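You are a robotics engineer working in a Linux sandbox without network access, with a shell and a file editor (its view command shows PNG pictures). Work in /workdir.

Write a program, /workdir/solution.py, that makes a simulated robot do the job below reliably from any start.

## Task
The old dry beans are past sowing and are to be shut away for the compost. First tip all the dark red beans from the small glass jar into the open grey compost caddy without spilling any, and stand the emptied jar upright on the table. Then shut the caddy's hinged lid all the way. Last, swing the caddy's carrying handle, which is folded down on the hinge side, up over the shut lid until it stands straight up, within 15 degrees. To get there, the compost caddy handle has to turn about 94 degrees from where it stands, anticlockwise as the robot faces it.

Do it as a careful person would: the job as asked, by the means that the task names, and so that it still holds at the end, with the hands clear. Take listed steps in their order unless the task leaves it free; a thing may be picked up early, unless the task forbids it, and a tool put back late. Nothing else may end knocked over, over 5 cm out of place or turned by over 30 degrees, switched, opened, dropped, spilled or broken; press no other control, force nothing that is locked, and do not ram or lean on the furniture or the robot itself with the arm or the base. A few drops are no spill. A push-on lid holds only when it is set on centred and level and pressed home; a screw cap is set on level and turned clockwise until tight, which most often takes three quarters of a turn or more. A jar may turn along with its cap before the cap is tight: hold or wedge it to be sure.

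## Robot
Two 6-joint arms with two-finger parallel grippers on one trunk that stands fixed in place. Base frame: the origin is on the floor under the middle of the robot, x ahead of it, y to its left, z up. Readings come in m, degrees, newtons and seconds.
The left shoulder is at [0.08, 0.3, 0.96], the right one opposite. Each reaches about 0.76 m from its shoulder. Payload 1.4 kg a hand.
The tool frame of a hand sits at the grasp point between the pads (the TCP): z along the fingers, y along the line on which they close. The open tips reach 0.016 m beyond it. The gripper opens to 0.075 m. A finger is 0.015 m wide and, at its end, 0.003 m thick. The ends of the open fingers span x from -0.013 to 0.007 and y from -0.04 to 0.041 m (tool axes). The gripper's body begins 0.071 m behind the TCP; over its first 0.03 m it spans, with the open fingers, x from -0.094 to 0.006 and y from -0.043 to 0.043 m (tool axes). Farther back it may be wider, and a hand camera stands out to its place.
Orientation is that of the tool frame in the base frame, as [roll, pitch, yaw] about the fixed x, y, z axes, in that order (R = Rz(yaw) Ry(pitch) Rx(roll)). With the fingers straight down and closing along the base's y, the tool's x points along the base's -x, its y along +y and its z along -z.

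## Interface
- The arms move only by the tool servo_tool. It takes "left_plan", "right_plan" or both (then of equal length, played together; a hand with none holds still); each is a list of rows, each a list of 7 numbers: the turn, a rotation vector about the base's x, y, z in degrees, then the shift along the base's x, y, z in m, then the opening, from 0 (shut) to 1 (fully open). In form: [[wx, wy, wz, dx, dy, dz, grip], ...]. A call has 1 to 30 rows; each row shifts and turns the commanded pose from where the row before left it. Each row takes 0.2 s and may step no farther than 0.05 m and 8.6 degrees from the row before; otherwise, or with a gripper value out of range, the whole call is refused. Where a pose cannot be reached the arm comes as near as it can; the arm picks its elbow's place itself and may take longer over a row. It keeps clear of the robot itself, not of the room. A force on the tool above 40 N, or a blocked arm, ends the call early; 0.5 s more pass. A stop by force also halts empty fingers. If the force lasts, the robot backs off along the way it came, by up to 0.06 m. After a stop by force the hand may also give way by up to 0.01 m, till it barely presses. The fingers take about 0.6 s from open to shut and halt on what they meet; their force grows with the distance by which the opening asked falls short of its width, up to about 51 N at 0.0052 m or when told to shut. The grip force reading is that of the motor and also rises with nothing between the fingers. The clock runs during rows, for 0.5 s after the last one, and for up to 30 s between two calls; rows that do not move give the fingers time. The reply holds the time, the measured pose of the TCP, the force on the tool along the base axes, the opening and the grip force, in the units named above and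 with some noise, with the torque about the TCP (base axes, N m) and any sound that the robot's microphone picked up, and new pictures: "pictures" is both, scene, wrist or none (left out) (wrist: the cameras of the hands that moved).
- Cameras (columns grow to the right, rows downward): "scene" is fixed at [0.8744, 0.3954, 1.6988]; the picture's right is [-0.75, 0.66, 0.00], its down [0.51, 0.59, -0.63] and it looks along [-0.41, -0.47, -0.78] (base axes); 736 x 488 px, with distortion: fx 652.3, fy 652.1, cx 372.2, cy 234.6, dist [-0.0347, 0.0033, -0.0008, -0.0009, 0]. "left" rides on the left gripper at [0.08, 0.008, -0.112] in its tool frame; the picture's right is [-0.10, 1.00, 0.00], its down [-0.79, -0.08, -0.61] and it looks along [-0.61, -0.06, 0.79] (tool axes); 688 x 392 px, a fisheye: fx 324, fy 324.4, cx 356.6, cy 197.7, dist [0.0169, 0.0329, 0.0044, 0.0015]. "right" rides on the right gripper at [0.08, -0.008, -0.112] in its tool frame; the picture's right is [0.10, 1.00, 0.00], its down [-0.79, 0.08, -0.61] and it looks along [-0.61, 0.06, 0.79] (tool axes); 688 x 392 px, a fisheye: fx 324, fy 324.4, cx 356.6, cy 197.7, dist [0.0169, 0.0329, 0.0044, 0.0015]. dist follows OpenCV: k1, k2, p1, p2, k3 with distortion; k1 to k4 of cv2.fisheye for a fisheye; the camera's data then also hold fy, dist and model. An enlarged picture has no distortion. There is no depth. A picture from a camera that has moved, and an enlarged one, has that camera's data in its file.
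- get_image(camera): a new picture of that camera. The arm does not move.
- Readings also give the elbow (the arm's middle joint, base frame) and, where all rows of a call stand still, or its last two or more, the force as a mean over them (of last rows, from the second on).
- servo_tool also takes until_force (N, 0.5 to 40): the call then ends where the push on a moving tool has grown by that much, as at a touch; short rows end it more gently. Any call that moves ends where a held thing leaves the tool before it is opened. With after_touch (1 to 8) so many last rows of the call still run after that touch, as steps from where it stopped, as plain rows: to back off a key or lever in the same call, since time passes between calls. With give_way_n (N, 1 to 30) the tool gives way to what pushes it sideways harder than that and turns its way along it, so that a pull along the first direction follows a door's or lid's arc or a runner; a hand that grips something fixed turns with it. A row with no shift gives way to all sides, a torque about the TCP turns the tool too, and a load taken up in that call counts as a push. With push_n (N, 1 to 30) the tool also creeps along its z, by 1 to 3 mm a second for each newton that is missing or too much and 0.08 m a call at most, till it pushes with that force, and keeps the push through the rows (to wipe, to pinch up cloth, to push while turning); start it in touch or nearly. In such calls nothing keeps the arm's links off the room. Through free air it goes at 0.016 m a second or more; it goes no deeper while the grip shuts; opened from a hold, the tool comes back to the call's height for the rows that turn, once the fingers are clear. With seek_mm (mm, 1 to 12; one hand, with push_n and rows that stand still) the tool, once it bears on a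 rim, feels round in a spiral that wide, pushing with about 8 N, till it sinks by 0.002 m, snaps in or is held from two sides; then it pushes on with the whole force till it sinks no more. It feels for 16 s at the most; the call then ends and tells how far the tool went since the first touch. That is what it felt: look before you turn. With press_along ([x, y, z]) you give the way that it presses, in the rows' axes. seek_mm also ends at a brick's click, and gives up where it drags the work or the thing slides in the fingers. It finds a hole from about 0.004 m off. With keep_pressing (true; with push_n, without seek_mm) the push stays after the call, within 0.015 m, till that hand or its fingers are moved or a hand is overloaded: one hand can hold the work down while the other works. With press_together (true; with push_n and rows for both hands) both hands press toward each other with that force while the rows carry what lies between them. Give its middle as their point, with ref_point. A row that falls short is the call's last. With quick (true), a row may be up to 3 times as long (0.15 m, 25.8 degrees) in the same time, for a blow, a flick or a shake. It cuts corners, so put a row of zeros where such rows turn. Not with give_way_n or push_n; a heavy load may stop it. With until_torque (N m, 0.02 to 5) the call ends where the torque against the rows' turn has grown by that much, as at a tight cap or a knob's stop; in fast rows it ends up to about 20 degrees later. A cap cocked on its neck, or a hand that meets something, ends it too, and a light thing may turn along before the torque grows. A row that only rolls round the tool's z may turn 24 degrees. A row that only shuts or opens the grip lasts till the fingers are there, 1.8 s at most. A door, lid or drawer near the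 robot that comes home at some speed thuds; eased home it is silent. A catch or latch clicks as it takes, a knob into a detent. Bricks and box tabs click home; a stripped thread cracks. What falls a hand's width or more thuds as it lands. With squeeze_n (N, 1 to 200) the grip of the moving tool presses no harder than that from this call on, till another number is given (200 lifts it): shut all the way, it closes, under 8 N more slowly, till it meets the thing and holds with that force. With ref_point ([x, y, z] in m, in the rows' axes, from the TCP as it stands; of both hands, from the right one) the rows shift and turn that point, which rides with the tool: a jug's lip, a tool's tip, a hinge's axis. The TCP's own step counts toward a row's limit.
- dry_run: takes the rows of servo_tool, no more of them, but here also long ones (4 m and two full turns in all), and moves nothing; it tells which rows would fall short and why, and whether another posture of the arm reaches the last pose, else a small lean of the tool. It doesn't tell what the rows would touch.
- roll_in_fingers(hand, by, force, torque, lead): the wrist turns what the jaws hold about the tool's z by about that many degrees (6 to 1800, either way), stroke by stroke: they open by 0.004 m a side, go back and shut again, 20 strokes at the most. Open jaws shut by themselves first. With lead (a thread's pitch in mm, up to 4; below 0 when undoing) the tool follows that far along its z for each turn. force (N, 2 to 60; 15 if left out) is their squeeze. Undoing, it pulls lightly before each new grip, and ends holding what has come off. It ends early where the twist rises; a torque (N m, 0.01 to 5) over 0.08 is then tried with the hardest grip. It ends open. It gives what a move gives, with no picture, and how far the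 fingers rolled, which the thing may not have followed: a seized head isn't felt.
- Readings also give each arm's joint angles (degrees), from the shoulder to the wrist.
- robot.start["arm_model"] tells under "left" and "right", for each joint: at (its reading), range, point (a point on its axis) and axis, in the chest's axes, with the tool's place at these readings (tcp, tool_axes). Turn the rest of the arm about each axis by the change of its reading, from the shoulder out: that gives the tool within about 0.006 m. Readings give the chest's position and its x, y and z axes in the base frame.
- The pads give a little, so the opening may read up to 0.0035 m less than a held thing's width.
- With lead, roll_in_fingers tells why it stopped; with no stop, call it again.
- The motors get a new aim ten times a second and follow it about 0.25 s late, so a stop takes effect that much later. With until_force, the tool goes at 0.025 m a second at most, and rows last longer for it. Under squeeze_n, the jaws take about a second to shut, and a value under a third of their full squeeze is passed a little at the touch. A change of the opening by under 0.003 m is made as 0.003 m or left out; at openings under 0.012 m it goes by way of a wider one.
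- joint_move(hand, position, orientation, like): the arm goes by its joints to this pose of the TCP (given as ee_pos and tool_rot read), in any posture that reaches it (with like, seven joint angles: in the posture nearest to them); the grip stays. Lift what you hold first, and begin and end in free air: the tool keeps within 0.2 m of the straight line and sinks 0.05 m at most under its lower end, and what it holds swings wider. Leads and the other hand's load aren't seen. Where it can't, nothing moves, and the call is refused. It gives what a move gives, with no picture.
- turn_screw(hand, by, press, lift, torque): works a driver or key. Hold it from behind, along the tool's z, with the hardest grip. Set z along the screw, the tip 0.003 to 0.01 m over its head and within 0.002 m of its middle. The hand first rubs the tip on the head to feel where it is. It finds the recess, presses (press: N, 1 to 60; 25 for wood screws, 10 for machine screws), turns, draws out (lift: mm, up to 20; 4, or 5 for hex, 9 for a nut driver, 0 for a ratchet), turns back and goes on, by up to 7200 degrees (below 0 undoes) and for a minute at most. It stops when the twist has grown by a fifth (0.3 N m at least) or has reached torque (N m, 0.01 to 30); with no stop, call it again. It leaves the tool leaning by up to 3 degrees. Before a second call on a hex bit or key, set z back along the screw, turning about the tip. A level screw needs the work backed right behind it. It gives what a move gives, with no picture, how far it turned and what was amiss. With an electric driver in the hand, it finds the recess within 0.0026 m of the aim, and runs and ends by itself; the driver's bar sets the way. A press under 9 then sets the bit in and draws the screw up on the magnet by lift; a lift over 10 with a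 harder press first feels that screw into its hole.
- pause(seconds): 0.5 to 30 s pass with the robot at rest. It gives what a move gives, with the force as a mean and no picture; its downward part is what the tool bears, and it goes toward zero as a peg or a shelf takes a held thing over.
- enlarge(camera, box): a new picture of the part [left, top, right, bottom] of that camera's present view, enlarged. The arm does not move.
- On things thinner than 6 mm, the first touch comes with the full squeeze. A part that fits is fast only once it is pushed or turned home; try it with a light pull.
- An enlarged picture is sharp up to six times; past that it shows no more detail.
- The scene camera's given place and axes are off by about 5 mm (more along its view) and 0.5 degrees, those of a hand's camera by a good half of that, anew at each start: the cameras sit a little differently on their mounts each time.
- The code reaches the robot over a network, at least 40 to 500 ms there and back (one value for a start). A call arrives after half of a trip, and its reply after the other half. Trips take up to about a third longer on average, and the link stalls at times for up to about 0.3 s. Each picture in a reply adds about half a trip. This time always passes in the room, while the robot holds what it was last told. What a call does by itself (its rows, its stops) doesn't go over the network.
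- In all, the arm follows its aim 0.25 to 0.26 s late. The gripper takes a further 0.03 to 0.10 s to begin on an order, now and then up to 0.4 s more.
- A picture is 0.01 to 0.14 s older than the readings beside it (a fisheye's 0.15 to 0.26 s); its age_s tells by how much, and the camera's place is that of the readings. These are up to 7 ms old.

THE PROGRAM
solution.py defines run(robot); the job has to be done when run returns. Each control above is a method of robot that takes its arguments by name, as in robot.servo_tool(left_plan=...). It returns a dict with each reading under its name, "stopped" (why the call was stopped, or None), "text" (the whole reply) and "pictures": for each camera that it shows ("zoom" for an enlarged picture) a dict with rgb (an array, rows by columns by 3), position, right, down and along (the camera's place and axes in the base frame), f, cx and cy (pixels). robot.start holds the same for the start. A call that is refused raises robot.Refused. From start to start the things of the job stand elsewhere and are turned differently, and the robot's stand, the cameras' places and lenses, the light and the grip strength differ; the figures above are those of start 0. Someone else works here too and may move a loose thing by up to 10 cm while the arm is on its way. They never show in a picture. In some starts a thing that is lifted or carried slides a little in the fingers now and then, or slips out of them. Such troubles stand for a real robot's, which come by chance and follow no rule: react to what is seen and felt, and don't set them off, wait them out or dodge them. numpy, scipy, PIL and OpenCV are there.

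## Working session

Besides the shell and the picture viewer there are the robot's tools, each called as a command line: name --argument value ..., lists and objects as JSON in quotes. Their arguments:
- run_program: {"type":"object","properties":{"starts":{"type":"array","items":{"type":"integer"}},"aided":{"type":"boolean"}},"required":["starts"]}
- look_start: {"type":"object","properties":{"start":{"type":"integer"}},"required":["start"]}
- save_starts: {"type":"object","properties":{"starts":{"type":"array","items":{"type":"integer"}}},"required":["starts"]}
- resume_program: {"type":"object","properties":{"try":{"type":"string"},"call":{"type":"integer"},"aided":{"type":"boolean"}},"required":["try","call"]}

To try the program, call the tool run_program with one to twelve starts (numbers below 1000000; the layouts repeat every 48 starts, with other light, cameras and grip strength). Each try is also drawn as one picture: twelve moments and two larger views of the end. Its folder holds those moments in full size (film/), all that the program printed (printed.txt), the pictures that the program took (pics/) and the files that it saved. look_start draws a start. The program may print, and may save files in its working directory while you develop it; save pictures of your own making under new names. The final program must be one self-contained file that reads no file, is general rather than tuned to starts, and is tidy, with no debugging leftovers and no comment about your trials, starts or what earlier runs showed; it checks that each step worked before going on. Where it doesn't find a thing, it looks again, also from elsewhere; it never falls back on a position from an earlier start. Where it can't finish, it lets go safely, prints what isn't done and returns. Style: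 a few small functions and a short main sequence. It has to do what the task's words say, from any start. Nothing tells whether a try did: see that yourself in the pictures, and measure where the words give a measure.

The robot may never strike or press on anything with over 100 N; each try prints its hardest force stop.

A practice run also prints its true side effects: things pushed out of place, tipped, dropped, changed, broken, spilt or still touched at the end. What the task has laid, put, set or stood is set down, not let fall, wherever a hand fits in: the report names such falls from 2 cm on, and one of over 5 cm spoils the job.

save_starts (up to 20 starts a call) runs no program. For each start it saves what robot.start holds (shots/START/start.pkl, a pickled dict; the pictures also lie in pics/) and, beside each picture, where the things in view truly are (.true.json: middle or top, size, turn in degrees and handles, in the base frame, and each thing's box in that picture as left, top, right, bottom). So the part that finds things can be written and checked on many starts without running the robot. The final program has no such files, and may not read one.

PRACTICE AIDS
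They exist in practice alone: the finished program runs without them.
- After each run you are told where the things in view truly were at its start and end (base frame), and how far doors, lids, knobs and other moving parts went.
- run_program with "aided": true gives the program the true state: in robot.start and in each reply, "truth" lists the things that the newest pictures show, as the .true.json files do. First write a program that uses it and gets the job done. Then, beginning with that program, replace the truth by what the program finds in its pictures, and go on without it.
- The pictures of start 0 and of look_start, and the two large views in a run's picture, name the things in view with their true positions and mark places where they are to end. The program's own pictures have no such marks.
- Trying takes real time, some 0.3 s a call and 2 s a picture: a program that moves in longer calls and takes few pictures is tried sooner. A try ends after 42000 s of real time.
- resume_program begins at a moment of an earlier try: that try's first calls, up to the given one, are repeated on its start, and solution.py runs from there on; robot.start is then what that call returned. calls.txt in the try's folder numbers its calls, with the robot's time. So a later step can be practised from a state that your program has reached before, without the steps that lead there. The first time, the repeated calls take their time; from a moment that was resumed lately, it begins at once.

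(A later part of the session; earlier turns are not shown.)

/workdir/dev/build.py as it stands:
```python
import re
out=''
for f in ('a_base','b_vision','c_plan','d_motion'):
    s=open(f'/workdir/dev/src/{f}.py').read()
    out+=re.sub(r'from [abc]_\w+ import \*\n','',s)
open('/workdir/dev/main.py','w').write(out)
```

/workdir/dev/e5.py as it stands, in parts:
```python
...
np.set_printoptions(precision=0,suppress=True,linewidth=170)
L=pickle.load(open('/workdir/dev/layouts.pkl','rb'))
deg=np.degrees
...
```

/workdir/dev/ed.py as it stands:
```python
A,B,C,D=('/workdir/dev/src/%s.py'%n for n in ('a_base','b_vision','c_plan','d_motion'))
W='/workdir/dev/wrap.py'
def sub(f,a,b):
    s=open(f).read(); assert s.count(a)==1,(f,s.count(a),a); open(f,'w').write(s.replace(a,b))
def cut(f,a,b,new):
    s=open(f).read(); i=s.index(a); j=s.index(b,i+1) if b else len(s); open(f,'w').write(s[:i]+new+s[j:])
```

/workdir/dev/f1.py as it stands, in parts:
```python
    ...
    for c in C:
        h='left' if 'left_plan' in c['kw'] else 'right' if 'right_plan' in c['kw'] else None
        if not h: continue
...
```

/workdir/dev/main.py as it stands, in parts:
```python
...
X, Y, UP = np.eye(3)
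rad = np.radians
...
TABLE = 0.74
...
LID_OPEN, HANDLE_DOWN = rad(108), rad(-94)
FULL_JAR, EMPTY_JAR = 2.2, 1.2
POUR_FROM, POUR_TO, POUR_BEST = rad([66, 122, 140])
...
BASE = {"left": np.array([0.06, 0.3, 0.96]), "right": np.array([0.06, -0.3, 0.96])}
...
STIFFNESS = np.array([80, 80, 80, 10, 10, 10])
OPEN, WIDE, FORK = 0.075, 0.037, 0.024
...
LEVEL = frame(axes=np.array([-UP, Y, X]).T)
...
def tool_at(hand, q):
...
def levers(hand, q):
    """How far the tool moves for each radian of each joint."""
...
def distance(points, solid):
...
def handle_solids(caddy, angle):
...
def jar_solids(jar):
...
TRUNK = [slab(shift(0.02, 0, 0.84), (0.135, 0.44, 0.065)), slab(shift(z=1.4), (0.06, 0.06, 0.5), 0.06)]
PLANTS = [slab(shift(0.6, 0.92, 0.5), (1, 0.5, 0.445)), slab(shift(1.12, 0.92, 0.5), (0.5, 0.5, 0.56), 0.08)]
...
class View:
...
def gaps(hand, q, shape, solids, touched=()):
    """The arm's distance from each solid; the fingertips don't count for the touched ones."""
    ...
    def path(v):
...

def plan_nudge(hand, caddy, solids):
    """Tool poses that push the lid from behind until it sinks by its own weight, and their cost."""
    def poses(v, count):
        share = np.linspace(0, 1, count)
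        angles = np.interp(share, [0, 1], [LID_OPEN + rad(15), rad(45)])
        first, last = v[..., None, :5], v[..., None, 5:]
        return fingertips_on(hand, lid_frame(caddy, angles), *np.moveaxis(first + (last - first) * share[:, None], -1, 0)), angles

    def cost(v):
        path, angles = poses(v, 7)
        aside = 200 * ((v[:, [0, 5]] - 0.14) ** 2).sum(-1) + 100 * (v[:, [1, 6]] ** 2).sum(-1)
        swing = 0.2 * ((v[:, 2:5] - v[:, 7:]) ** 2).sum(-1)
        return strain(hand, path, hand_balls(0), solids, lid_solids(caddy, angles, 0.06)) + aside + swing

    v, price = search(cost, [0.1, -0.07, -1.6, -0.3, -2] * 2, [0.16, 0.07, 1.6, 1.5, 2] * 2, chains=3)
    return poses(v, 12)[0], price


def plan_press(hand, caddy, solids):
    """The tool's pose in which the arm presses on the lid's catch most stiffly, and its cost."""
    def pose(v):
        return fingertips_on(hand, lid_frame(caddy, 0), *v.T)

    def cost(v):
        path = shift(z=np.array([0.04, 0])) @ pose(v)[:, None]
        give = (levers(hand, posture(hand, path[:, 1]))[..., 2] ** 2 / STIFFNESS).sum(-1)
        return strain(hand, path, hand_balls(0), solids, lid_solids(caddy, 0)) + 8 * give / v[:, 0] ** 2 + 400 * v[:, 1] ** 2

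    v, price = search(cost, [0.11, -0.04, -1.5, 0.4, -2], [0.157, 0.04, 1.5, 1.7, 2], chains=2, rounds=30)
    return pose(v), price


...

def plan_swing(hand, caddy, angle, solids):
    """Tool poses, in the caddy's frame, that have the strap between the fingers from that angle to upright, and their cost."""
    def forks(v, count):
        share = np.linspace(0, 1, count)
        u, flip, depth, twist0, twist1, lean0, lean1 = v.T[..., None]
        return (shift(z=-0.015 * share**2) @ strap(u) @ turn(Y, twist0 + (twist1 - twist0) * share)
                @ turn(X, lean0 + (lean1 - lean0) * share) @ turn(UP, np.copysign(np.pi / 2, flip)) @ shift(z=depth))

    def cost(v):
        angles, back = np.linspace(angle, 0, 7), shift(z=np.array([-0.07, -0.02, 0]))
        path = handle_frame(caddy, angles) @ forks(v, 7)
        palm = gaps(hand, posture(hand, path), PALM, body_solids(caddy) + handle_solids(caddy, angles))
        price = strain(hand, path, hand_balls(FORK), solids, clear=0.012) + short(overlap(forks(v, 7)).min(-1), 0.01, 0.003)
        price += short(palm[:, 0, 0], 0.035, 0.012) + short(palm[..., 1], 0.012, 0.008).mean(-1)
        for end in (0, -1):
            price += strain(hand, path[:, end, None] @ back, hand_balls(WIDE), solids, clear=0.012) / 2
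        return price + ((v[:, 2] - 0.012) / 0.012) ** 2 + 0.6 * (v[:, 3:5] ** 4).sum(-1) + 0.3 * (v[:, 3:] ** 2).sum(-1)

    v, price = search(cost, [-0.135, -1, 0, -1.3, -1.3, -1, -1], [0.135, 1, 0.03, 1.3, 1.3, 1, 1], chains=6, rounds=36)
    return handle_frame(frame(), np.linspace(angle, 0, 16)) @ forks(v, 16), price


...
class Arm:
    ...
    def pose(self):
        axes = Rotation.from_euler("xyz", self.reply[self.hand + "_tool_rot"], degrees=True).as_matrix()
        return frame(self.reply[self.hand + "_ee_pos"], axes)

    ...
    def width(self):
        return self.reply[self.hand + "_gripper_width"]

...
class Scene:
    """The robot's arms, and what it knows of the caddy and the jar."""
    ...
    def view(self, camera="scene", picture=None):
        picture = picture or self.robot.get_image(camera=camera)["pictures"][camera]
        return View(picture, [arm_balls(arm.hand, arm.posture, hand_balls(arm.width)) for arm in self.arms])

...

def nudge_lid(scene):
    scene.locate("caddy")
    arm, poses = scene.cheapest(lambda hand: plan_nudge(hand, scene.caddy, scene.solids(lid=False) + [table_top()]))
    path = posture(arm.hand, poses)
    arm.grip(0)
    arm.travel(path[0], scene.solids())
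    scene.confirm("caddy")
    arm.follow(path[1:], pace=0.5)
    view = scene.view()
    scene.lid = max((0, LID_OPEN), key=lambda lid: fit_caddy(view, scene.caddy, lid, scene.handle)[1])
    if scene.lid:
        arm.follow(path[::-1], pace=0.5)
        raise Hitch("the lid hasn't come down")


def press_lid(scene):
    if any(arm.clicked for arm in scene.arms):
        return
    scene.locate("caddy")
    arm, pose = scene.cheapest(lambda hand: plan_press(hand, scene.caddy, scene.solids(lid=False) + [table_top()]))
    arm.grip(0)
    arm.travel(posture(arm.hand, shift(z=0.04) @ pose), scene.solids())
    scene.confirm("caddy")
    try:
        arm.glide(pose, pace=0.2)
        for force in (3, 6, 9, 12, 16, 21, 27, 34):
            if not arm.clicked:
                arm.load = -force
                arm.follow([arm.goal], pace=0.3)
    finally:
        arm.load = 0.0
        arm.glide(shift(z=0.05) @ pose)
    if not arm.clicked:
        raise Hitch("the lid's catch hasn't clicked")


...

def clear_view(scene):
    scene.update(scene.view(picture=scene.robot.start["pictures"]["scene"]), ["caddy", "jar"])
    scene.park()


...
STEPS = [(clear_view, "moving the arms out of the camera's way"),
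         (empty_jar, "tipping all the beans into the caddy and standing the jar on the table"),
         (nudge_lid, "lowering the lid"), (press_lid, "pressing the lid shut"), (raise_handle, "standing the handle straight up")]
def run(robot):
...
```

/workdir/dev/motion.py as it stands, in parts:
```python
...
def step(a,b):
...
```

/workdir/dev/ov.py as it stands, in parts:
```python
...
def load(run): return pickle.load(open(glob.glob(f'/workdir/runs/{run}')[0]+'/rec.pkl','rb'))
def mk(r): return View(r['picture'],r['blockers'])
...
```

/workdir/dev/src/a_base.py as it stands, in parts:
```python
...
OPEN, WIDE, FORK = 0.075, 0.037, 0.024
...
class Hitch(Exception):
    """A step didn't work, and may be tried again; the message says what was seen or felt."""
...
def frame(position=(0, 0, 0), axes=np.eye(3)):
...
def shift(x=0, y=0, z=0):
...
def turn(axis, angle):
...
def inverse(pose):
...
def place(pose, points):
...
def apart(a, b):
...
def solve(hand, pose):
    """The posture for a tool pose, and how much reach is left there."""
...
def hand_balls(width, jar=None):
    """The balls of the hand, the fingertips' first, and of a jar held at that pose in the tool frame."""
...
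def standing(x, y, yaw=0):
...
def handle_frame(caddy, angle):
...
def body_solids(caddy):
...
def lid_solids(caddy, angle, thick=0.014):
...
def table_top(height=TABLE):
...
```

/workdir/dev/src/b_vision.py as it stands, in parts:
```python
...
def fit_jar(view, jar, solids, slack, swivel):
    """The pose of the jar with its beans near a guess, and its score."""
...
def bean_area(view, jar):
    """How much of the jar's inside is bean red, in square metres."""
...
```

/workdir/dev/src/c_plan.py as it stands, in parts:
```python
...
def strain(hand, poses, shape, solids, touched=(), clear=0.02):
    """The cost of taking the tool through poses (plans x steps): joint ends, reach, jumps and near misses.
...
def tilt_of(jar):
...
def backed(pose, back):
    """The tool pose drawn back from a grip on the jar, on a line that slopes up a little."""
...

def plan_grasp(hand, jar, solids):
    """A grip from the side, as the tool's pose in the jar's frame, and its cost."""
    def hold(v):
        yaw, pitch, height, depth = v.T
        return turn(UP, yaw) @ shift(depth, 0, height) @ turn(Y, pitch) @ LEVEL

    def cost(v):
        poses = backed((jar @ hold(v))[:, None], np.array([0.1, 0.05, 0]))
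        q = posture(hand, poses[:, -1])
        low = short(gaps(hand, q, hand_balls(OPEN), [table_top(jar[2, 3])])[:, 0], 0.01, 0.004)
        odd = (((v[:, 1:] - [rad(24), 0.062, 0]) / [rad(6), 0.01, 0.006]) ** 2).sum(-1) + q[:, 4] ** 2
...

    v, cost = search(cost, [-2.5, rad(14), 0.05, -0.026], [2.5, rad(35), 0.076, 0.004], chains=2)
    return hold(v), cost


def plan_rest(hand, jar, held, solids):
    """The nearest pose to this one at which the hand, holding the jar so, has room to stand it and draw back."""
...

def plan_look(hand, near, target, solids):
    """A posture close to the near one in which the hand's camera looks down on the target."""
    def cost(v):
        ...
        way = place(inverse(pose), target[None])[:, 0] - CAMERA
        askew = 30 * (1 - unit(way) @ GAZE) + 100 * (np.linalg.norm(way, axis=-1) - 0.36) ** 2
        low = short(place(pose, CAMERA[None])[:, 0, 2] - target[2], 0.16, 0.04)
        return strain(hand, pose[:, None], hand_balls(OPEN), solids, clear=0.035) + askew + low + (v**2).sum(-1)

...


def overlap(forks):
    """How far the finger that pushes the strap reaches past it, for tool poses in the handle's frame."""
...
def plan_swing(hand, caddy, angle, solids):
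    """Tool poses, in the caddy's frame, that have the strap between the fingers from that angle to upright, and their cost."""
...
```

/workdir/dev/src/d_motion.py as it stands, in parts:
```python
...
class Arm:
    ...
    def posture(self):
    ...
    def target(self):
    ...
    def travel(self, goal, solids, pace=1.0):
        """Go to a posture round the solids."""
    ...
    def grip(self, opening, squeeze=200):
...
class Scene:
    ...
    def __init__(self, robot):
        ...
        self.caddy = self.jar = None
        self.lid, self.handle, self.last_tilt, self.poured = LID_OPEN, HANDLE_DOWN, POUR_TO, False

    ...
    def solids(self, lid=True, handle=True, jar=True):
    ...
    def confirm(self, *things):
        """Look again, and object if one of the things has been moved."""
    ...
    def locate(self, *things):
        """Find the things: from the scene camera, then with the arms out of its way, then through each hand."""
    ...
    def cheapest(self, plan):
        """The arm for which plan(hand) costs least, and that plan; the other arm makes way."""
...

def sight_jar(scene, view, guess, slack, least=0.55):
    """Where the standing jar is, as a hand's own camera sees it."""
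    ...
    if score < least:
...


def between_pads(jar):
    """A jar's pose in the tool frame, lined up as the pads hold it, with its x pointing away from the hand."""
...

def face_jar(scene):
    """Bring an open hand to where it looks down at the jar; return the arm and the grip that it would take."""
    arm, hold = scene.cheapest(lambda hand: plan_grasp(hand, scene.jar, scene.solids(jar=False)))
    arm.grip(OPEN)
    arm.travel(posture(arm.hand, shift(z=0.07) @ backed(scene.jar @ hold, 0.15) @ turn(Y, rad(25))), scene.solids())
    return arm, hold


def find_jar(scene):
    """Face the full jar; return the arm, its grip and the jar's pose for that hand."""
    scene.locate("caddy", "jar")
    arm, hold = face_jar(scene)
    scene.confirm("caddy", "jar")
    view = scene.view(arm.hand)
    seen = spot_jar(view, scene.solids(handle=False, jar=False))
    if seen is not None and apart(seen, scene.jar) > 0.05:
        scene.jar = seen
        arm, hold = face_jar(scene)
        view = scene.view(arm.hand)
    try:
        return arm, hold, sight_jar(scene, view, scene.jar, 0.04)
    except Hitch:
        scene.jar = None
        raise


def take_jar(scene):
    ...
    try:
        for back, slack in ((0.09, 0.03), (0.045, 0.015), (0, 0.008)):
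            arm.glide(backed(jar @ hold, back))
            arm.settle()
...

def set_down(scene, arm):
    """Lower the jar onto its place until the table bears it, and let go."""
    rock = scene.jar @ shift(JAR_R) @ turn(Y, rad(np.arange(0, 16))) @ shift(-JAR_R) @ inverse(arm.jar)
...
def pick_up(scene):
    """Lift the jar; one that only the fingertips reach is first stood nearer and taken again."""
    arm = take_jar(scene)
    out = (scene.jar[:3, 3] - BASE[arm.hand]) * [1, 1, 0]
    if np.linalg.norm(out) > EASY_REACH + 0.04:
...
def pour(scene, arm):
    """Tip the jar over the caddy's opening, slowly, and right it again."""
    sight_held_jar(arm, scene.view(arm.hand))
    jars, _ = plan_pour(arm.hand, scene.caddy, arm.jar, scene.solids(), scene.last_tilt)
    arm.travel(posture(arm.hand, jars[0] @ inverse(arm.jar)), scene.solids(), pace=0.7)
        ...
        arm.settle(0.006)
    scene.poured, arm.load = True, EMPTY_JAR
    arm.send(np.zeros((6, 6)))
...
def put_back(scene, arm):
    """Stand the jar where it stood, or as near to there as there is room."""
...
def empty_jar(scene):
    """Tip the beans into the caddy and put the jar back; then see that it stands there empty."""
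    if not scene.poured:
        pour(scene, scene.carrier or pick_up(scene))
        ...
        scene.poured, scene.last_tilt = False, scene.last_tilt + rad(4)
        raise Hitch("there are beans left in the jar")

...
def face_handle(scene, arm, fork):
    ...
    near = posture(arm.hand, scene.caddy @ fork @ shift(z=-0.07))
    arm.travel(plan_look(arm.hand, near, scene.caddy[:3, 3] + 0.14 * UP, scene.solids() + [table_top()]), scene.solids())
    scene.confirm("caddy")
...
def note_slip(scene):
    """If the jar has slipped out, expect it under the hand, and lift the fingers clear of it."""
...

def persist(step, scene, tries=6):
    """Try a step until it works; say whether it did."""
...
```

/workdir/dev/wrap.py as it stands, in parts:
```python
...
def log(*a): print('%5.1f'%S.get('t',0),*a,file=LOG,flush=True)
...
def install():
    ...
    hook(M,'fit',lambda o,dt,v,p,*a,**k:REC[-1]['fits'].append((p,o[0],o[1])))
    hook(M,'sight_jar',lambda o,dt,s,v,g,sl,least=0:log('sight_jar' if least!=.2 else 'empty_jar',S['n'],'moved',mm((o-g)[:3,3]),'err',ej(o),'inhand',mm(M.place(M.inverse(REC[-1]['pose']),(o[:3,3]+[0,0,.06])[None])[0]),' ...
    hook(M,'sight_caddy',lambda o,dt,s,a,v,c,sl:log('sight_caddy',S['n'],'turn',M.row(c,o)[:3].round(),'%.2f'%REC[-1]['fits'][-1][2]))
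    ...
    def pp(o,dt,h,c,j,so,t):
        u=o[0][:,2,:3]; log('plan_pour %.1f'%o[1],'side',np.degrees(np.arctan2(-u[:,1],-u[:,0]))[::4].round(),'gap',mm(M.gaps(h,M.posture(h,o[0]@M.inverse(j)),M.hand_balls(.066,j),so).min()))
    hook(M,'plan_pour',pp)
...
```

```bash
cd /workdir/dev; cat > w2.py <<'E'
from ov import *
import re
rng=np.random.default_rng(1); R=[];E_=[]
for d in sorted(glob.glob('/workdir/runs/02[6-8]_*/rec.pkl'))[int(sys.argv[1])::2]:
    rec=pickle.load(open(d,'rb')); run=d.split('/')[3]; first=True
    for r in rec:
        if r['camera']=='scene' or not r['fits'] or r['held'] is not None or 'jar of bean seeds' not in r['truth'] or r['step']=='raise_handle': continue
        tj=standing(*r['truth']['jar of bean seeds']['centre'][:2]); dist=np.linalg.norm(tj[:3,3]-r['pose'][:3,3])
        if dist<.15: continue
        v=mk(r); so=body_solids(r['caddy'])+lid_solids(r['caddy'],r['lid'])
        p0,s0=fit_jar(v,tj,so,[.04,.04,.025],[.06,.06,0]); full=bean_area(v,p0)>6e-4
        o=[]
        if full:
            for k in range(3):
                a=rng.uniform(0,6.3); g=shift(.1*np.cos(a),.1*np.sin(a))@tj
                p,s=fit_jar(v,g,so,[.12,.12,.025],[.06,.06,0]); p2,s2=fit_jar(v,g,so,[.04,.04,.025],[.06,.06,0]); o.append('%3.0f %.2f (n %.2f)'%(apart(p,p0)*1e3,s,s2))
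        else:
            for k in range(3):
                a=rng.uniform(0,6.3); g=shift(.12*np.cos(a),.12*np.sin(a))@tj
                o.append('%.2f'%fit_jar(v,g,so,[.04,.04,.025],[.06,.06,0])[1])
        print(run,r['n'],'full' if full else 'EMPTY','%.2f'%s0,'|',' | '.join(o),flush=True)
E
(OMP_NUM_THREADS=1 python w2.py 0 > o0.txt &  OMP_NUM_THREADS=1 python w2.py 1 > o1.txt; wait); cat o0.txt o1.txt | sort -k3,3 -k4,4n
```

```text
026_start50 135 EMPTY 0.00 | 0.00 | 0.00 | 0.00
026_start50 183 EMPTY 0.00 | 0.00 | 0.00 | 0.00
026_start50 239 EMPTY 0.00 | 0.00 | 0.00 | 0.00
026_start50 287 EMPTY 0.00 | 0.00 | 0.00 | 0.00
026_start50 79 EMPTY 0.00 | 0.00 | 0.00 | 0.00
027_start66 86 EMPTY 0.30 | 0.08 | 0.00 | 0.35
027_start71 52 EMPTY 0.43 | 0.37 | 0.27 | 0.32
026_start50 233 EMPTY 0.51 | 0.00 | 0.00 | 0.31
027_start65 49 EMPTY 0.52 | 0.33 | 0.24 | 0.38
028_start81 54 EMPTY 0.52 | 0.29 | 0.20 | 0.19
027_start73 49 EMPTY 0.54 | 0.31 | 0.33 | 0.35
027_start63 48 EMPTY 0.56 | 0.33 | 0.33 | 0.41
028_start63 48 EMPTY 0.56 | 0.38 | 0.29 | 0.30
028_start79 53 EMPTY 0.56 | 0.40 | 0.29 | 0.41
026_start55 57 EMPTY 0.57 | 0.25 | 0.46 | 0.23
026_start62 60 EMPTY 0.58 | 0.41 | 0.41 | 0.73
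028_start76 49 EMPTY 0.58 | 0.00 | 0.21 | 0.37
026_start50 129 EMPTY 0.59 | 0.20 | 0.20 | 0.31
028_start78 52 EMPTY 0.59 | 0.25 | 0.23 | 0.24
027_start72 82 EMPTY 0.62 | 0.31 | 0.16 | 0.18
027_start64 70 EMPTY 0.64 | 0.35 | 0.39 | 0.28
026_start50 73 EMPTY 0.65 | 0.00 | 0.00 | 0.23
027_start50 83 EMPTY 0.65 | 0.33 | 0.25 | 0.30
028_start121 50 EMPTY 0.65 | 0.27 | 0.37 | 0.36
028_start111 49 EMPTY 0.66 | 0.31 | 0.31 | 0.25
027_start75 53 EMPTY 0.67 | 0.33 | 0.27 | 0.21
026_start52 74 EMPTY 0.68 | 0.75 | 0.62 | 0.43
027_start67 49 EMPTY 0.68 | 0.33 | 0.31 | 0.33
028_start77 84 EMPTY 0.68 | 0.00 | 0.26 | 0.39
026_start57 81 EMPTY 0.69 | 0.41 | 0.66 | 0.75
027_start69 53 EMPTY 0.69 | 0.26 | 0.30 | 0.31
026_start50 177 EMPTY 0.70 | 0.00 | 0.36 | 0.20
028_start80 51 EMPTY 0.70 | 0.24 | 0.24 | 0.36
026_start50 121 EMPTY 0.71 | 0.00 | 0.31 | 0.25
026_start50 225 EMPTY 0.72 | 0.00 | 0.00 | 0.00
026_start59 107 EMPTY 0.72 | 0.48 | 0.77 | 0.62
027_start60 55 EMPTY 0.72 | 0.21 | 0.38 | 0.22
026_start50 281 EMPTY 0.74 | 0.30 | 0.00 | 0.00
026_start54 81 EMPTY 0.74 | 0.57 | 0.52 | 0.53
028_start114 48 EMPTY 0.74 | 0.33 | 0.40 | 0.50
026_start50 329 EMPTY 0.76 | 0.29 | 0.28 | 0.28
026_start51 51 EMPTY 0.81 | 0.66 | 0.57 | 0.78
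026_start56 46 EMPTY 0.84 | 0.73 | 0.70 | 0.79
026_start61 51 EMPTY 0.84 | 0.95 | 0.57 | 0.81
026_start58 82 EMPTY 0.88 | 0.72 | 0.84 | 0.72
026_start50 37 full 0.57 |   1 0.56 (n 0.20) |   6 0.60 (n 0.23) |  10 0.56 (n 0.47)
026_start50 293 full 0.61 |   1 0.61 (n 0.57) |   3 0.61 (n 0.19) |   1 0.59 (n 0.22)
026_start50 93 full 0.62 |   9 0.66 (n 0.46) |   2 0.62 (n 0.19) |   3 0.64 (n 0.20)
026_start50 301 full 0.63 |  19 0.63 (n 0.51) |  49 0.56 (n 0.59) |  53 0.61 (n 0.51)
026_start50 197 full 0.64 |   2 0.65 (n 0.24) |   1 0.63 (n 0.21) |   6 0.62 (n 0.21)
026_start50 85 full 0.64 |   4 0.64 (n 0.22) |   2 0.64 (n 0.24) |   1 0.65 (n 0.59)
026_start50 45 full 0.65 |  18 0.59 (n 0.21) |  19 0.68 (n 0.56) |  10 0.63 (n 0.53)
026_start50 125 full 0.66 |   6 0.64 (n 0.61) | 101 0.00 (n 0.00) |   9 0.64 (n 0.23)
026_start50 253 full 0.66 |   5 0.65 (n 0.27) |   2 0.63 (n 0.55) |   2 0.64 (n 0.21)
026_start50 149 full 0.67 |  41 0.67 (n 0.22) |  35 0.66 (n 0.21) |   2 0.67 (n 0.26)
026_start50 165 full 0.67 |   9 0.64 (n 0.18) |   6 0.65 (n 0.24) |   8 0.66 (n 0.26)
026_start50 189 full 0.68 |  39 0.64 (n 0.21) |  43 0.67 (n 0.58) |  17 0.65 (n 0.67)
026_start50 245 full 0.68 |   8 0.68 (n 0.23) |   3 0.65 (n 0.23) |  15 0.68 (n 0.58)
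026_start50 309 full 0.69 |   2 0.69 (n 0.18) |  11 0.69 (n 0.34) |  18 0.67 (n 0.25)
026_start50 317 full 0.69 |   1 0.68 (n 0.50) |   3 0.69 (n 0.31) |   5 0.63 (n 0.64)
026_start50 53 full 0.69 |   5 0.67 (n 0.21) |   9 0.68 (n 0.19) |   9 0.69 (n 0.67)
026_start50 141 full 0.70 |   5 0.67 (n 0.22) |   0 0.71 (n 0.18) |   3 0.68 (n 0.22)
026_start50 157 full 0.70 |   4 0.69 (n 0.19) |   5 0.67 (n 0.20) |   3 0.70 (n 0.67)
026_start50 101 full 0.71 |   5 0.71 (n 0.64) |   3 0.71 (n 0.24) |   3 0.70 (n 0.63)
026_start50 213 full 0.71 |   9 0.67 (n 0.31) |   2 0.67 (n 0.19) |   0 0.68 (n 0.31)
026_start50 229 full 0.71 |   1 0.69 (n 0.23) |  99 0.00 (n 0.00) |  44 0.35 (n 0.10)
026_start50 269 full 0.71 |  11 0.67 (n 0.24) |   0 0.68 (n 0.44) |  14 0.68 (n 0.44)
026_start50 261 full 0.72 |   6 0.64 (n 0.26) |   5 0.67 (n 0.64) |   3 0.68 (n 0.27)
026_start50 221 full 0.73 |   8 0.71 (n 0.20) |  11 0.72 (n 0.21) |   2 0.73 (n 0.22)
026_start50 69 full 0.73 |   6 0.71 (n 0.65) |   9 0.71 (n 0.18) |   3 0.72 (n 0.53)
026_start50 117 full 0.74 |   3 0.73 (n 0.26) |   7 0.73 (n 0.66) |  22 0.74 (n 0.66)
026_start50 173 full 0.74 |  11 0.72 (n 0.25) |  11 0.74 (n 0.23) |   7 0.77 (n 0.22)
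026_start50 205 full 0.74 |   2 0.72 (n 0.23) |   5 0.75 (n 0.20) |   6 0.72 (n 0.62)
026_start50 325 full 0.74 |   3 0.74 (n 0.28) |   4 0.74 (n 0.27) |   8 0.71 (n 0.27)
026_start50 109 full 0.75 |   3 0.73 (n 0.19) |   5 0.74 (n 0.70) |   2 0.72 (n 0.24)
028_start81 9 full 0.75 |   6 0.73 (n 0.36) |  17 0.72 (n 0.66) |   8 0.72 (n 0.66)
026_start50 61 full 0.76 |   1 0.74 (n 0.56) |   5 0.75 (n 0.20) |   2 0.74 (n 0.27)
026_start50 277 full 0.79 |   3 0.78 (n 0.16) |  21 0.75 (n 0.35) |  15 0.74 (n 0.27)
026_start50 9 full 0.81 |  13 0.80 (n 0.62) |   2 0.78 (n 0.30) |   2 0.82 (n 0.67)
026_start58 38 full 0.85 |  18 0.80 (n 0.15) |   2 0.82 (n 0.34) |   3 0.83 (n 0.76)
027_start71 9 full 0.85 |   1 0.84 (n 0.30) |   3 0.84 (n 0.26) |   2 0.85 (n 0.30)
026_start53 47 full 0.87 |  99 0.93 (n 0.80) |  16 0.99 (n 0.68) |  94 0.83 (n 0.74)
027_start50 9 full 0.87 |   1 0.85 (n 0.35) |  13 0.84 (n 0.41) |   1 0.85 (n 0.41)
028_start79 9 full 0.87 |   1 0.85 (n 0.65) |   8 0.79 (n 0.75) |   2 0.85 (n 0.53)
026_start57 38 full 0.88 |   2 0.87 (n 0.27) |   3 0.86 (n 0.64) |   1 0.86 (n 0.75)
027_start63 9 full 0.88 |   3 0.85 (n 0.61) |   6 0.84 (n 0.27) |   5 0.87 (n 0.34)
028_start63 9 full 0.88 |   1 0.86 (n 0.69) |   1 0.87 (n 0.29) |   0 0.88 (n 0.30)
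026_start59 36 full 0.89 |  20 0.86 (n 0.34) |   1 0.88 (n 0.79) |  22 0.86 (n 0.33)
028_start78 9 full 0.90 |  10 0.84 (n 0.75) |  10 0.86 (n 0.27) |  11 0.84 (n 0.28)
027_start65 9 full 0.91 |   2 0.88 (n 0.64) |   3 0.90 (n 0.46) |   1 0.89 (n 0.61)
026_start62 9 full 0.93 |   1 0.93 (n 0.31) |   1 0.93 (n 0.70) |   2 0.93 (n 0.66)
027_start64 9 full 0.93 |   1 0.88 (n 0.73) |   3 0.92 (n 0.76) |   9 0.89 (n 0.34)
027_start72 9 full 0.93 |   0 0.91 (n 0.34) |   1 0.92 (n 0.38) |   1 0.92 (n 0.63)
026_start51 9 full 0.94 |  10 0.91 (n 0.71) |   3 0.93 (n 0.42) |   4 0.92 (n 0.28)
026_start55 9 full 0.94 |   2 0.95 (n 0.56) |   4 0.94 (n 0.69) |   3 0.96 (n 0.64)
028_start111 9 full 0.94 |   2 0.93 (n 0.70) |   4 0.94 (n 0.25) |   3 0.94 (n 0.66)
026_start54 9 full 0.95 |  13 0.91 (n 0.28) |   2 0.91 (n 0.77) |   2 0.91 (n 0.31)
026_start52 9 full 0.96 |   2 0.93 (n 0.48) |   1 0.93 (n 0.81) |  11 0.91 (n 0.74)
027_start75 9 full 0.97 |   3 0.93 (n 0.33) |   1 0.93 (n 0.38) |   1 0.95 (n 0.37)
026_start54 40 full 0.98 |   1 0.96 (n 0.38) |   0 0.93 (n 0.48) |   1 0.96 (n 0.33)
026_start56 9 full 0.98 |   1 0.98 (n 0.25) |   1 0.96 (n 0.50) |   2 0.98 (n 0.27)
026_start59 67 full 0.98 |   1 0.97 (n 0.83) |   1 0.99 (n 0.73) |   2 0.98 (n 0.71)
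028_start121 10 full 0.98 |  12 1.01 (n 0.35) |   4 0.96 (n 0.49) |   1 0.98 (n 0.83)
026_start52 36 full 0.99 |   5 1.00 (n 0.72) |   3 0.94 (n 0.32) |   1 0.97 (n 0.56)
028_start76 9 full 0.99 |   1 0.99 (n 0.66) |   2 0.98 (n 0.72) |   1 0.96 (n 0.37)
026_start57 9 full 1.00 |   2 0.98 (n 0.46) |   2 0.97 (n 0.30) |   3 0.91 (n 0.35)
026_start59 9 full 1.00 |   1 1.00 (n 0.38) |   1 0.99 (n 0.66) |   1 0.98 (n 0.75)
026_start61 10 full 1.01 |   0 1.01 (n 0.74) |   3 0.97 (n 0.28) |   0 1.04 (n 0.34)
027_start64 31 full 1.01 |   2 0.99 (n 0.33) |   2 1.00 (n 0.40) |   2 1.00 (n 0.62)
027_start66 14 full 1.02 | 176 0.74 (n 0.75) |  93 0.54 (n 0.69) |  14 1.15 (n 0.74)
027_start73 10 full 1.02 |   2 0.98 (n 0.38) |   1 1.01 (n 0.69) |   7 0.97 (n 0.75)
028_start66 46 full 1.02 |   1 0.99 (n 0.79) |   0 1.02 (n 0.47) |   2 0.97 (n 0.73)
028_start66 9 full 1.02 |   2 0.98 (n 0.33) |   9 0.99 (n 0.14) |   1 1.02 (n 0.59)
026_start53 10 full 1.03 |   1 1.03 (n 0.25) |   0 1.02 (n 0.47) |   1 0.99 (n 0.77)
026_start58 9 full 1.03 |   3 1.04 (n 0.67) |   1 1.00 (n 0.31) |   4 1.04 (n 0.77)
027_start66 9 full 1.03 |   8 1.00 (n 0.31) |   2 1.05 (n 0.28) |   1 1.01 (n 0.61)
027_start69 9 full 1.03 |   0 1.01 (n 0.66) |   1 0.96 (n 0.42) |  20 0.93 (n 0.30)
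027_start72 36 full 1.03 |   1 1.03 (n 0.32) |   6 1.00 (n 0.75) |   3 1.03 (n 0.31)
027_start50 41 full 1.04 |   1 0.98 (n 0.26) |   3 1.03 (n 0.66) |   3 0.99 (n 0.27)
028_start114 45 full 1.04 |   6 0.99 (n 0.65) |   2 1.00 (n 0.66) |   1 0.99 (n 0.65)
028_start66 14 full 1.04 |  17 1.13 (n 0.53) | 162 0.61 (n 0.65) | 124 0.64 (n 0.75)
028_start77 40 full 1.04 |   2 0.99 (n 0.59) |   2 1.04 (n 0.68) |   1 1.07 (n 0.66)
028_start77 9 full 1.04 |   1 1.05 (n 0.83) |   1 1.01 (n 0.58) |   1 1.01 (n 0.84)
026_start58 44 full 1.05 |   2 1.02 (n 0.44) |   3 1.03 (n 0.74) |   2 1.02 (n 0.27)
027_start66 45 full 1.06 |   1 1.05 (n 0.59) |   0 1.06 (n 0.80) |   1 1.11 (n 0.66)
028_start80 9 full 1.06 |   1 1.05 (n 0.78) |   8 1.02 (n 0.15) |   0 1.05 (n 0.21)
026_start59 42 full 1.07 |   7 1.03 (n 0.32) |   3 1.05 (n 0.87) |   0 1.06 (n 0.26)
028_start114 53 full 1.07 |   1 0.97 (n 0.43) |   1 1.07 (n 0.20) |   1 1.02 (n 0.69)
028_start114 9 full 1.07 |   0 1.06 (n 0.74) |   2 1.01 (n 0.45) |   0 1.06 (n 0.40)
027_start60 10 full 1.09 |   0 1.10 (n 0.61) |   4 1.01 (n 0.92) |   3 1.08 (n 0.91)
027_start67 9 full 1.12 |   2 1.15 (n 0.48) |   2 1.09 (n 0.33) |   2 1.12 (n 0.64)
```

```bash
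cd /workdir/dev; cat > p2.py <<'E'
from ed import *
sub(C,'''def plan_look(hand, near, target, solids):
    """A posture close to the near one in which the hand's camera looks down on the target."""''','''def plan_look(hand, near, target, span, solids):
    """A posture close to the near one in which the hand's camera looks down on the target from a span away."""''')
sub(C,"(np.linalg.norm(way, axis=-1) - 0.36) ** 2","(np.linalg.norm(way, axis=-1) - span) ** 2")
sub(C,"return strain(hand, pose[:, None], hand_balls(OPEN), solids, clear=0.035)","return strain(hand, pose[:, None], hand_balls(OPEN), solids + [table_top()], clear=0.035)")
sub(D,"scene.caddy[:3, 3] + 0.14 * UP, scene.solids() + [table_top()]), scene.solids())","scene.caddy[:3, 3] + 0.14 * UP, 0.36, scene.solids()), scene.solids())")
sub(C,'''def plan_grasp(hand, jar, solids):
    """A grip from the side, as the tool's pose in the jar's frame, and its cost."""
    def hold(v):
        yaw, pitch, height, depth = v.T
        return turn(UP, yaw) @ shift(depth, 0, height) @ turn(Y, pitch) @ LEVEL

    def cost(v):
        poses = backed((jar @ hold(v))[:, None], np.array([0.1, 0.05, 0]))
''','''def side_grip(yaw, pitch, height, depth):
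    """The tool's pose in the jar's frame."""
    return turn(UP, yaw) @ shift(depth, 0, height) @ turn(Y, pitch) @ LEVEL


def plan_grasp(hand, jar, solids):
    """A grip from the side, and its cost."""
    def cost(v):
        poses = backed((jar @ side_grip(*v.T))[:, None], np.array([0.1, 0.05, 0]))
''')
sub(C,"    return hold(v), cost\n","    return side_grip(*v), cost\n")
sub(D,"self.lid, self.handle, self.last_tilt, self.poured = LID_OPEN, HANDLE_DOWN, POUR_TO, False","self.lid, self.handle, self.pours, self.emptied = LID_OPEN, HANDLE_DOWN, 0, False")
cut(D,"def sight_jar","def between_pads",'''def sight_jar(scene, view, guess, slack):
    """Where the standing jar is, as a hand's own camera sees it; without its beans it shows less clearly."""
    pose, score = fit_jar(view, guess, scene.solids(handle=False, jar=False), [slack, slack, 0.025], [0.06, 0.06, 0])
    if score < (0.33 if scene.pours else 0.55):
        raise Hitch("the jar doesn't stand where the hand expects it")
    return frame(place(pose, 0.06 * UP[None])[0] - 0.06 * UP)


''')
cut(D,"def face_jar","    try:\n        for back",'''def face_jar(scene):
    """Bring an open hand to where it looks down at the jar; return the arm."""
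    arm, hold = scene.cheapest(lambda hand: plan_grasp(hand, scene.jar, scene.solids(jar=False)))
    near = posture(arm.hand, shift(z=0.07) @ backed(scene.jar @ hold, 0.15) @ turn(Y, rad(25)))
    arm.grip(OPEN)
    arm.travel(plan_look(arm.hand, near, scene.jar[:3, 3] + 0.03 * UP, 0.31, scene.solids()), scene.solids())
    return arm


def find_jar(scene):
    """Face the jar and see where it stands by now; return the arm and the jar's pose for that hand."""
    scene.locate("caddy", "jar")
    arm = face_jar(scene)
    scene.confirm("caddy", "jar")
    guess, scene.jar = scene.jar, scene.jar if scene.pours else None
    jar = sight_jar(scene, scene.view(arm.hand), guess, 0.04 if scene.pours else 0.12)
    scene.jar = standing(*jar[:2, 3])
    return arm, jar


def take_jar(scene):
    """Close a hand on the jar, steering by its camera, and lift it just off the table; return the arm."""
    arm, jar = find_jar(scene)
    hold, _ = plan_grasp(arm.hand, jar, scene.solids(jar=False))
    arm.travel(posture(arm.hand, backed(jar @ hold, 0.09)), scene.solids(), pace=0.7)
''')
cut(D,"    out = (scene.jar[:3, 3] - BASE[arm.hand])","        set_down(scene, arm)\n        arm = take_jar",'''    if inverse(arm.jar)[0, 3] < -0.009:
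        scene.jar = plan_rest(arm.hand, scene.jar, inverse(side_grip(0, rad(24), 0.062, 0.015)), scene.solids())
''')
sub(D,"scene.solids(), scene.last_tilt)","scene.solids(), POUR_TO + scene.pours * rad(4))")
sub(D,"scene.poured, arm.load = True, EMPTY_JAR","scene.pours, scene.emptied, arm.load = scene.pours + 1, True, EMPTY_JAR")
cut(D,"    if not scene.poured:","        raise Hitch(\"there are beans left",'''    if not scene.emptied:
        pour(scene, scene.carrier or pick_up(scene))
    if scene.carrier:
        put_back(scene, scene.carrier)
    view = scene.view(face_jar(scene).hand)
    if bean_area(view, sight_jar(scene, view, scene.jar, 0.04)) > 3e-5:
        scene.emptied = False
''')
cut(D,"def persist","STEPS =",'''def persist(step, scene, patience=6):
    """Try a step until it works, but less often if the arm runs into something; say whether it did."""
    while patience > 0:
        try:
            note_slip(scene)
            step(scene)
            return True
        except (Hitch, scene.robot.Refused) as hitch:
            print(f"{step.__name__}: {hitch}")
            patience -= 2 if "force" in str(hitch) or "blocked" in str(hitch) else 1
    return False


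''')
sub(W,"lambda o,dt,s,v,g,sl,least=0:log('sight_jar' if least!=.2 else 'empty_jar'","lambda o,dt,s,v,g,sl:log('empty_jar' if s.emptied else 'sight_jar'")
sub(W,"log('plan_pour %.1f'%o[1],","log('plan_pour %.1f'%o[1],'to %.0f'%np.degrees(M.tilt_of(o[0][-1])),")
E
python p2.py; python build.py; sed -n '/^def take_jar/,/^def sight_caddy/p' src/d_motion.py
```

```text
def take_jar(scene):
    """Close a hand on the jar, steering by its camera, and lift it just off the table; return the arm."""
    arm, jar = find_jar(scene)
    hold, _ = plan_grasp(arm.hand, jar, scene.solids(jar=False))
    arm.travel(posture(arm.hand, backed(jar @ hold, 0.09)), scene.solids(), pace=0.7)
    try:
        for back, slack in ((0.09, 0.03), (0.045, 0.015), (0, 0.008)):
            arm.glide(backed(jar @ hold, back))
            arm.settle()
            jar = sight_jar(scene, scene.view(arm.hand), jar, slack)
            if back > 0.05:
                hold, _ = plan_grasp(arm.hand, jar, scene.solids(jar=False))
        arm.glide(jar @ hold)
        arm.settle()
        arm.grip(0)
        if not 0.055 < arm.width < 0.071:
            raise Hitch("the fingers have missed the jar")
        jar = sight_jar(scene, scene.view(arm.hand), jar, 0.008)
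    except Hitch:
        let_go(arm)
        raise
    arm.jar = between_pads(inverse(arm.pose) @ jar)
    scene.jar, arm.load, arm.trim = arm.pose @ arm.jar, FULL_JAR, 0
    arm.glide(shift(z=0.02) @ backed(arm.pose, 0.004), pace=0.2)
    arm.settle(0.007)
    return arm


def let_go(arm):
    arm.jar, arm.load = None, 0.0
    arm.grip(OPEN)
    arm.glide(backed(arm.target, 0.09))
    arm.glide(shift(z=0.05) @ backed(arm.target, 0.02))


def set_down(scene, arm):
    """Lower the jar onto its place until the table bears it, and let go."""
    rock = scene.jar @ shift(JAR_R) @ turn(Y, rad(np.arange(0, 16))) @ shift(-JAR_R) @ inverse(arm.jar)
    clear = gaps(arm.hand, posture(arm.hand, rock), hand_balls(arm.width), [table_top(scene.jar[2, 3])])[:, 0]
    down = rock[np.argmax(clear >= min(0.004, clear.max()))]
    arm.glide(shift(z=0.02) @ down)
    arm.settle()
    arm.load = 0.0
    for depth in np.arange(0.003, 0.04, 0.006):
        height = arm.pose[2, 3]
        arm.glide(shift(z=-depth) @ down, pace=0.1)
        if height - arm.pose[2, 3] < 0.002:
            break
    arm.relax()
    let_go(arm)


def pick_up(scene):
    """Lift the jar; one that only the fingertips reach is first stood nearer and taken again."""
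    arm = take_jar(scene)
    if inverse(arm.jar)[0, 3] < -0.009:
        scene.jar = plan_rest(arm.hand, scene.jar, inverse(side_grip(0, rad(24), 0.062, 0.015)), scene.solids())
        set_down(scene, arm)
        arm = take_jar(scene)
    arm.glide(shift(z=0.03) @ backed(arm.target, 0.015))
    return arm


def sight_caddy(scene, arm, view, guess, slack):
```

```bash
cd /workdir/dev; python - <<'E'
from ed import *
sub(D,"arm.travel(posture(arm.hand, backed(jar @ hold, 0.09)), scene.solids(), pace=0.7)","arm.travel(posture(arm.hand, backed(jar @ hold, 0.1)), scene.solids(), pace=0.7)")
E
python build.py; cat > dry.py <<'E'
"""the whole program on a robot that does just as told, with eyes that see the truth but for an offset: dry.py seed move layouts..."""
import sys,pickle,time,numpy as np; sys.path.insert(0,'/workdir/dev')
import main as M
from main import *
L=pickle.load(open('/workdir/dev/layouts.pkl','rb'))
class Refused(Exception): pass
class Bot:
    Refused=Refused
    def __init__(s,l):
        s.p={h:tool_at(h,l['q'][h]) for h in BASE}; s.w={h:OPEN for h in BASE}; s.start=s.reply(); s.start['pictures']={'scene':1}; s.n=0; s.worst={}; s.elbow={}; s.rows=0
    def reply(s,text=''):
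        o=dict(text=text,stopped=None)
        for h,p in s.p.items(): o.update({h+'_ee_pos':p[:3,3].copy(),h+'_tool_rot':Rotation.from_matrix(p[:3,:3]).as_euler('xyz',degrees=True),h+'_gripper_width':s.w[h]})
        return o
    def joint_move(s,**k): return s.reply()
    def servo_tool(s,**k):
        h='left' if 'left_plan' in k else 'right'; s.n+=1; arm=[a for a in S['scene'].arms if a.hand==h][0]; P=[]
        for r in np.array(k[h+'_plan']):
            if np.linalg.norm(r[:3])>8.6 or np.linalg.norm(r[3:6])>.05: raise Refused('step')
            p=s.p[h]; s.p[h]=frame(p[:3,3]+r[3:6],Rotation.from_rotvec(r[:3],degrees=True).as_matrix()@p[:3,:3]); P.append(s.p[h]); s.rows+=1
        s.w[h]=r[6]*OPEN if r[6]>0 or S['step']!='empty_jar' else .066
        q=posture(h,np.array(P)); q=q-arm.load*levers(h,q)[...,2]/STIFFNESS; c=frame(S['off'])@S['caddy']; st=S['step']
        so={'body':body_solids(c),'table':[table_top(TABLE+S['off'][2])],'trunk':TRUNK,'plants':PLANTS}
        if st in('clear_view','empty_jar'): so['lid']=lid_solids(c,LID_OPEN)
        if st!='raise_handle': so['handle']=handle_solids(c,HANDLE_DOWN)
        if st in('nudge_lid','press_lid','raise_handle'): so['jar']=jar_solids(S['scene'].jar)
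        if st=='press_lid': del so['body']
        for n,x in so.items():
            g=gaps(h,q,hand_balls(s.w[h],None if n=='table' else arm.jar),x).min(); key=st[:5]+':'+n; s.worst[key]=min(s.worst.get(key,9),g)
        s.elbow[st[:5]]=min(s.elbow.get(st[:5],999),np.degrees(q[:,2].min()))
        s.p[h]=s.p[h]
        o=s.reply('click' if arm.load<-8 else '')
        pose=tool_at(h,q[-1]); o[h+'_ee_pos']=pose[:3,3]; o[h+'_tool_rot']=Rotation.from_matrix(pose[:3,:3]).as_euler('xyz',degrees=True)
        if st=='empty_jar' and arm.jar is not None and arm.load==0: o[h+'_ee_pos']=np.r_[pose[:2,3],max(pose[2,3],(S['scene'].jar@inverse(arm.jar))[2,3])]
        return o
S={}
def update(sc,view,things):
    if 'caddy' in things: sc.caddy=frame(S['err'])@S['caddy']
    if 'jar' in things and not sc.pours: sc.jar=frame(S['err'])@S['jar']
    return set()
M.Scene.update=update; M.Scene.view=lambda *a,**k:None
oi=M.Scene.__init__
def init(s,r): oi(s,r); S['scene']=s
M.Scene.__init__=init
M.sight_jar=lambda sc,v,g,sl: frame(S['jar'][:3,3]+S['off'])
M.sight_held_jar=lambda *a:None; M.bean_area=lambda *a:0
M.sight_caddy=lambda *a: frame(S['off'])@S['caddy']
M.fit_caddy=lambda v,c,lid,h:(c,1-lid)
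def mh(sc): return sc.handle
M.measure_handle=mh
sd=M.set_down
def set_down(sc,arm):
    old=S['jar']; S['jar']=standing(*(sc.jar[:3,3]-S['off'])[:2]); S['log'].append('rest%.0f'%(apart(old,S['jar'])*1e3)); sd(sc,arm)
M.set_down=set_down
def hook(n):
    f=getattr(M,n)
    def g(h,*a):
        o=f(h,*a)
        if o[1]<60 or n=='plan_pour': S['log'].append('%s%s%.1f'%(n[5:7],h[0].upper(),o[1])+('/%.0f'%np.degrees(tilt_of(o[0][-1])) if n=='plan_pour' else '/%.0f'%(o[0][:2,3]@o[0][:2,2]/np.linalg.norm(o[0][:2,2])*1e3) if n=='plan_grasp' else ''))
        return o
    setattr(M,n,g)
for n in('plan_grasp','plan_pour','plan_nudge','plan_press','plan_swing'): hook(n)
def step(f):
    def g(sc): S['step']=f.__name__; return f(sc)
    g.__name__=f.__name__; return g
M.STEPS[:]=[(step(f),w) for f,w in M.STEPS]
M.print=lambda *a:S['bad'].append(' '.join(a)[:70])
seed,move=int(sys.argv[1]),float(sys.argv[2])
for k in map(int,sys.argv[3:]):
    rng=np.random.default_rng(seed*100+k); l=L[k]; t=time.time(); c=standing(*l['caddy']); j=standing(*l['jar'])
    for _ in range(100*(move>0)):
        a=rng.uniform(0,6.3); j=shift(move*np.cos(a),move*np.sin(a))@standing(*l['jar'])
        if min(distance(j[None,:3,3]+[[0,0,.04]],s_)[0] for s_ in body_solids(c))>.09 and apart(j,standing(*BASE['right'][:2]))<.765: break
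    S.update(caddy=c,jar=j,err=rng.normal(size=3)*[.008,.008,0],off=rng.normal(size=3)*[.007,.008,.008]+[.002,.005,.008],log=[],bad=[],step='clear_view')
    b=Bot(l); M.run(b)
    print('L%d'%k,' '.join(S['log']),'|',' '.join('%s%.0f'%(n,g*1e3) for n,g in b.worst.items() if g<(0.0 if 'table' in n or n=='raise:body' else .012)),'|',' '.join('%s%.0f'%x for x in b.elbow.items() if x[1]<35),'%.0fs'%(time.time()-t),*(['\n   BAD',S['bad'][:2],len(S['bad'])] if S['bad'] else []),flush=True)
E
OMP_NUM_THREADS=1 timeout 500 python dry.py 0 0 15 34 18
```

```text
L15 grL6.7/-9 grR0.1/-0 grR0.1/0 grR0.1/0 poR1.7/126 rest0 grL4.6/-7 grR0.1/0 nuL4.4 prL3.3 prR4.8 swL13.6 | raise:plants-11 | empty33 30s
L34 grR11.1/-13 grR21.1/-19 grR21.1/-20 rest53 grR0.3/-0 grR0.8/-1 grR0.8/-1 poR1.0/135 rest0 grR0.8/-1 nuL27.3 nuR0.1 prL3.5 prR3.9 swL1.4 swR1.1 | empty:table-10 | empty32 20s
L18 grR2.0/-1 grR13.2/-8 grR13.2/-9 poR0.3/139 rest11 grR7.2/-5 nuL1.0 nuR35.4 prL3.6 prR4.0 swL1.2 swR40.2 swL1.2 swR40.0 | empty:table-5 raise:plants3 | empty33 31s 
   BAD ['raise_handle: there is no clear way for the arm'] 1
```

```bash
cd /workdir/dev; cat > e13.py <<'E'
import sys,pickle,time; sys.path.insert(0,'/workdir/dev/src')
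from c_plan import *
np.set_printoptions(precision=0,suppress=True,linewidth=170)
L=pickle.load(open('/workdir/dev/layouts.pkl','rb'))
for s in map(int,sys.argv[2:]):
  for rep in range(3):
    c=standing(*L[s]['caddy']); j=standing(*L[s]['jar'])
    PL=[PLANTS,PLANTS[:1],[]][rep] if sys.argv[1]=='v' else PLANTS
    W=body_solids(c)+lid_solids(c,0)+TRUNK+[table_top()]
    P,cost=plan_swing('left',c,HANDLE_DOWN,W+PL); Q,sl=solve('left',c@P); F=inverse(handle_frame(frame(),np.linspace(HANDLE_DOWN,0,16)))@P
    print(s,'%.1f'%cost,'twist',np.degrees(np.arcsin(F[[0,-1],0,2])),'ov',overlap(F)[:8:2]*1e3,'q',np.degrees(Q[0]),np.degrees(Q[-1]),'sl',sl.min()*1e3//1,'\n  plants',gaps('left',Q,hand_balls(FORK),PLANTS)[:8:2].T.ravel()*1e3,'body',gaps('left',Q,hand_balls(FORK),W)[:8:2,:2].min(1)*1e3,'back',gaps('left',posture('left',c@P[0]@shift(z=-.07)),hand_balls(WIDE),PLANTS)*1e3,'tcp',F[0,:3,3]*1e3,'z',(c@P[0])[:3,2]*100)
E
OMP_NUM_THREADS=1 python e13.py v 15 18 25
```

```text
15 22.9 twist [58. 37.] ov [ 7. 11. 14. 15.] q [ 11.  52.  59.  51. -26. -16.] [ -4.  -5. 133. -15.  -9.  15.] sl 33.0 
  plants [-3. 17. 43. 62.  7. 30. 60. 81.] body [11.  9.  5.  2.] back [11. 22.] tcp [ 21.  99. 120.] z [ 36. -37. -86.]
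15 14.6 twist [54. 32.] ov [ 7. 11. 14. 14.] q [ 12.  59.  46.  61. -34.  -3.] [ -6.  -3. 120.   7.  -7.  24.] sl 14.0 
  plants [  0.  20.  39.  63. -14.   6.  43.  76.] body [13. 12.  5.  1.] back [ 2. -6.] tcp [ 16.  99. 120.] z [ 31. -51. -80.]
15 0.9 twist [ 2. 13.] ov [14. 15. 15. 16.] q [ 22.  57.  97. -57. -73. -85.] [ 12.   8. 146. -71. -53.   0.] sl 124.0 
  plants [-81. -46. -13.  12.  38.  38.  45.  63.] body [21. 18. 12. 13.] back [-83.  55.] tcp [  0. 103. 118.] z [ 63. -78.  -4.]
18 1.2 twist [17. -4.] ov [14. 15. 17. 20.] q [  7.  27. 141. -56. -29. -77.] [ -7.  -5. 152. -55. -38.   1.] sl 279.0 
  plants [ 41.  44.  51.  63. 175. 178. 182. 192.] body [20. 16. 10. 10.] back [ 19. 211.] tcp [  2. 106. 115.] z [ 87. -38. -31.]
18 1.2 twist [18. -9.] ov [14. 15. 17. 19.] q [  8.  26. 140. -54. -30. -76.] [ -5.  -1. 152. -61. -45.  -0.] sl 276.0 
  plants [ 40.  44.  50.  60. 174. 178. 181. 191.] body [20. 16. 10. 10.] back [ 19. 208.] tcp [  3. 106. 115.] z [ 86. -38. -33.]
18 1.0 twist [ 4. 12.] ov [14. 15. 16. 18.] q [ 13.  45. 131. -79. -53. -87.] [-18. -14. 151. -40. -10.   7.] sl 239.0 
  plants [ -1.   1.  21.  56. 149. 147. 154. 171.] body [21. 17. 11. 12.] back [-46. 169.] tcp [  1. 103. 119.] z [ 76. -64.  -6.]
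25 5.0 twist [38. -3.] ov [11. 13. 13. 14.] q [ 12.  46.  76.  45. -54.   5.] [-19.  29.  65.  60.  -1.  -6.] sl 43.0 
  plants [ 22.  58.  78. 107.  30.  42.  65. 104.] body [12. 11.  6. 13.] back [ 4. 24.] tcp [  7. -98. 120.] z [ 30. -77. -57.]
25 4.3 twist [ 41. -20.] ov [10. 13. 13. 12.] q [ 11.  53.  62.  60. -52.  12.] [-12.  27.  71.  53. -22.  -9.] sl 37.0 
  plants [ 19.  57.  75. 100.  18.  27.  44.  77.] body [13. 12.  6. 12.] back [7. 0.] tcp [   7. -100.  121.] z [ 20. -77. -61.]
25 2.8 twist [25. -7.] ov [12. 15. 18. 20.] q [ 36.  -3. 162. -22. -55. -39.] [-22. -33. 132.  37.  -1.  -6.] sl 242.0 
  plants [-21. -16.  22.  57. 286. 289. 291. 294.] body [16. 13.  5. 10.] back [-38. 333.] tcp [  4. 101. 121.] z [ 80. -43. -41.]
```

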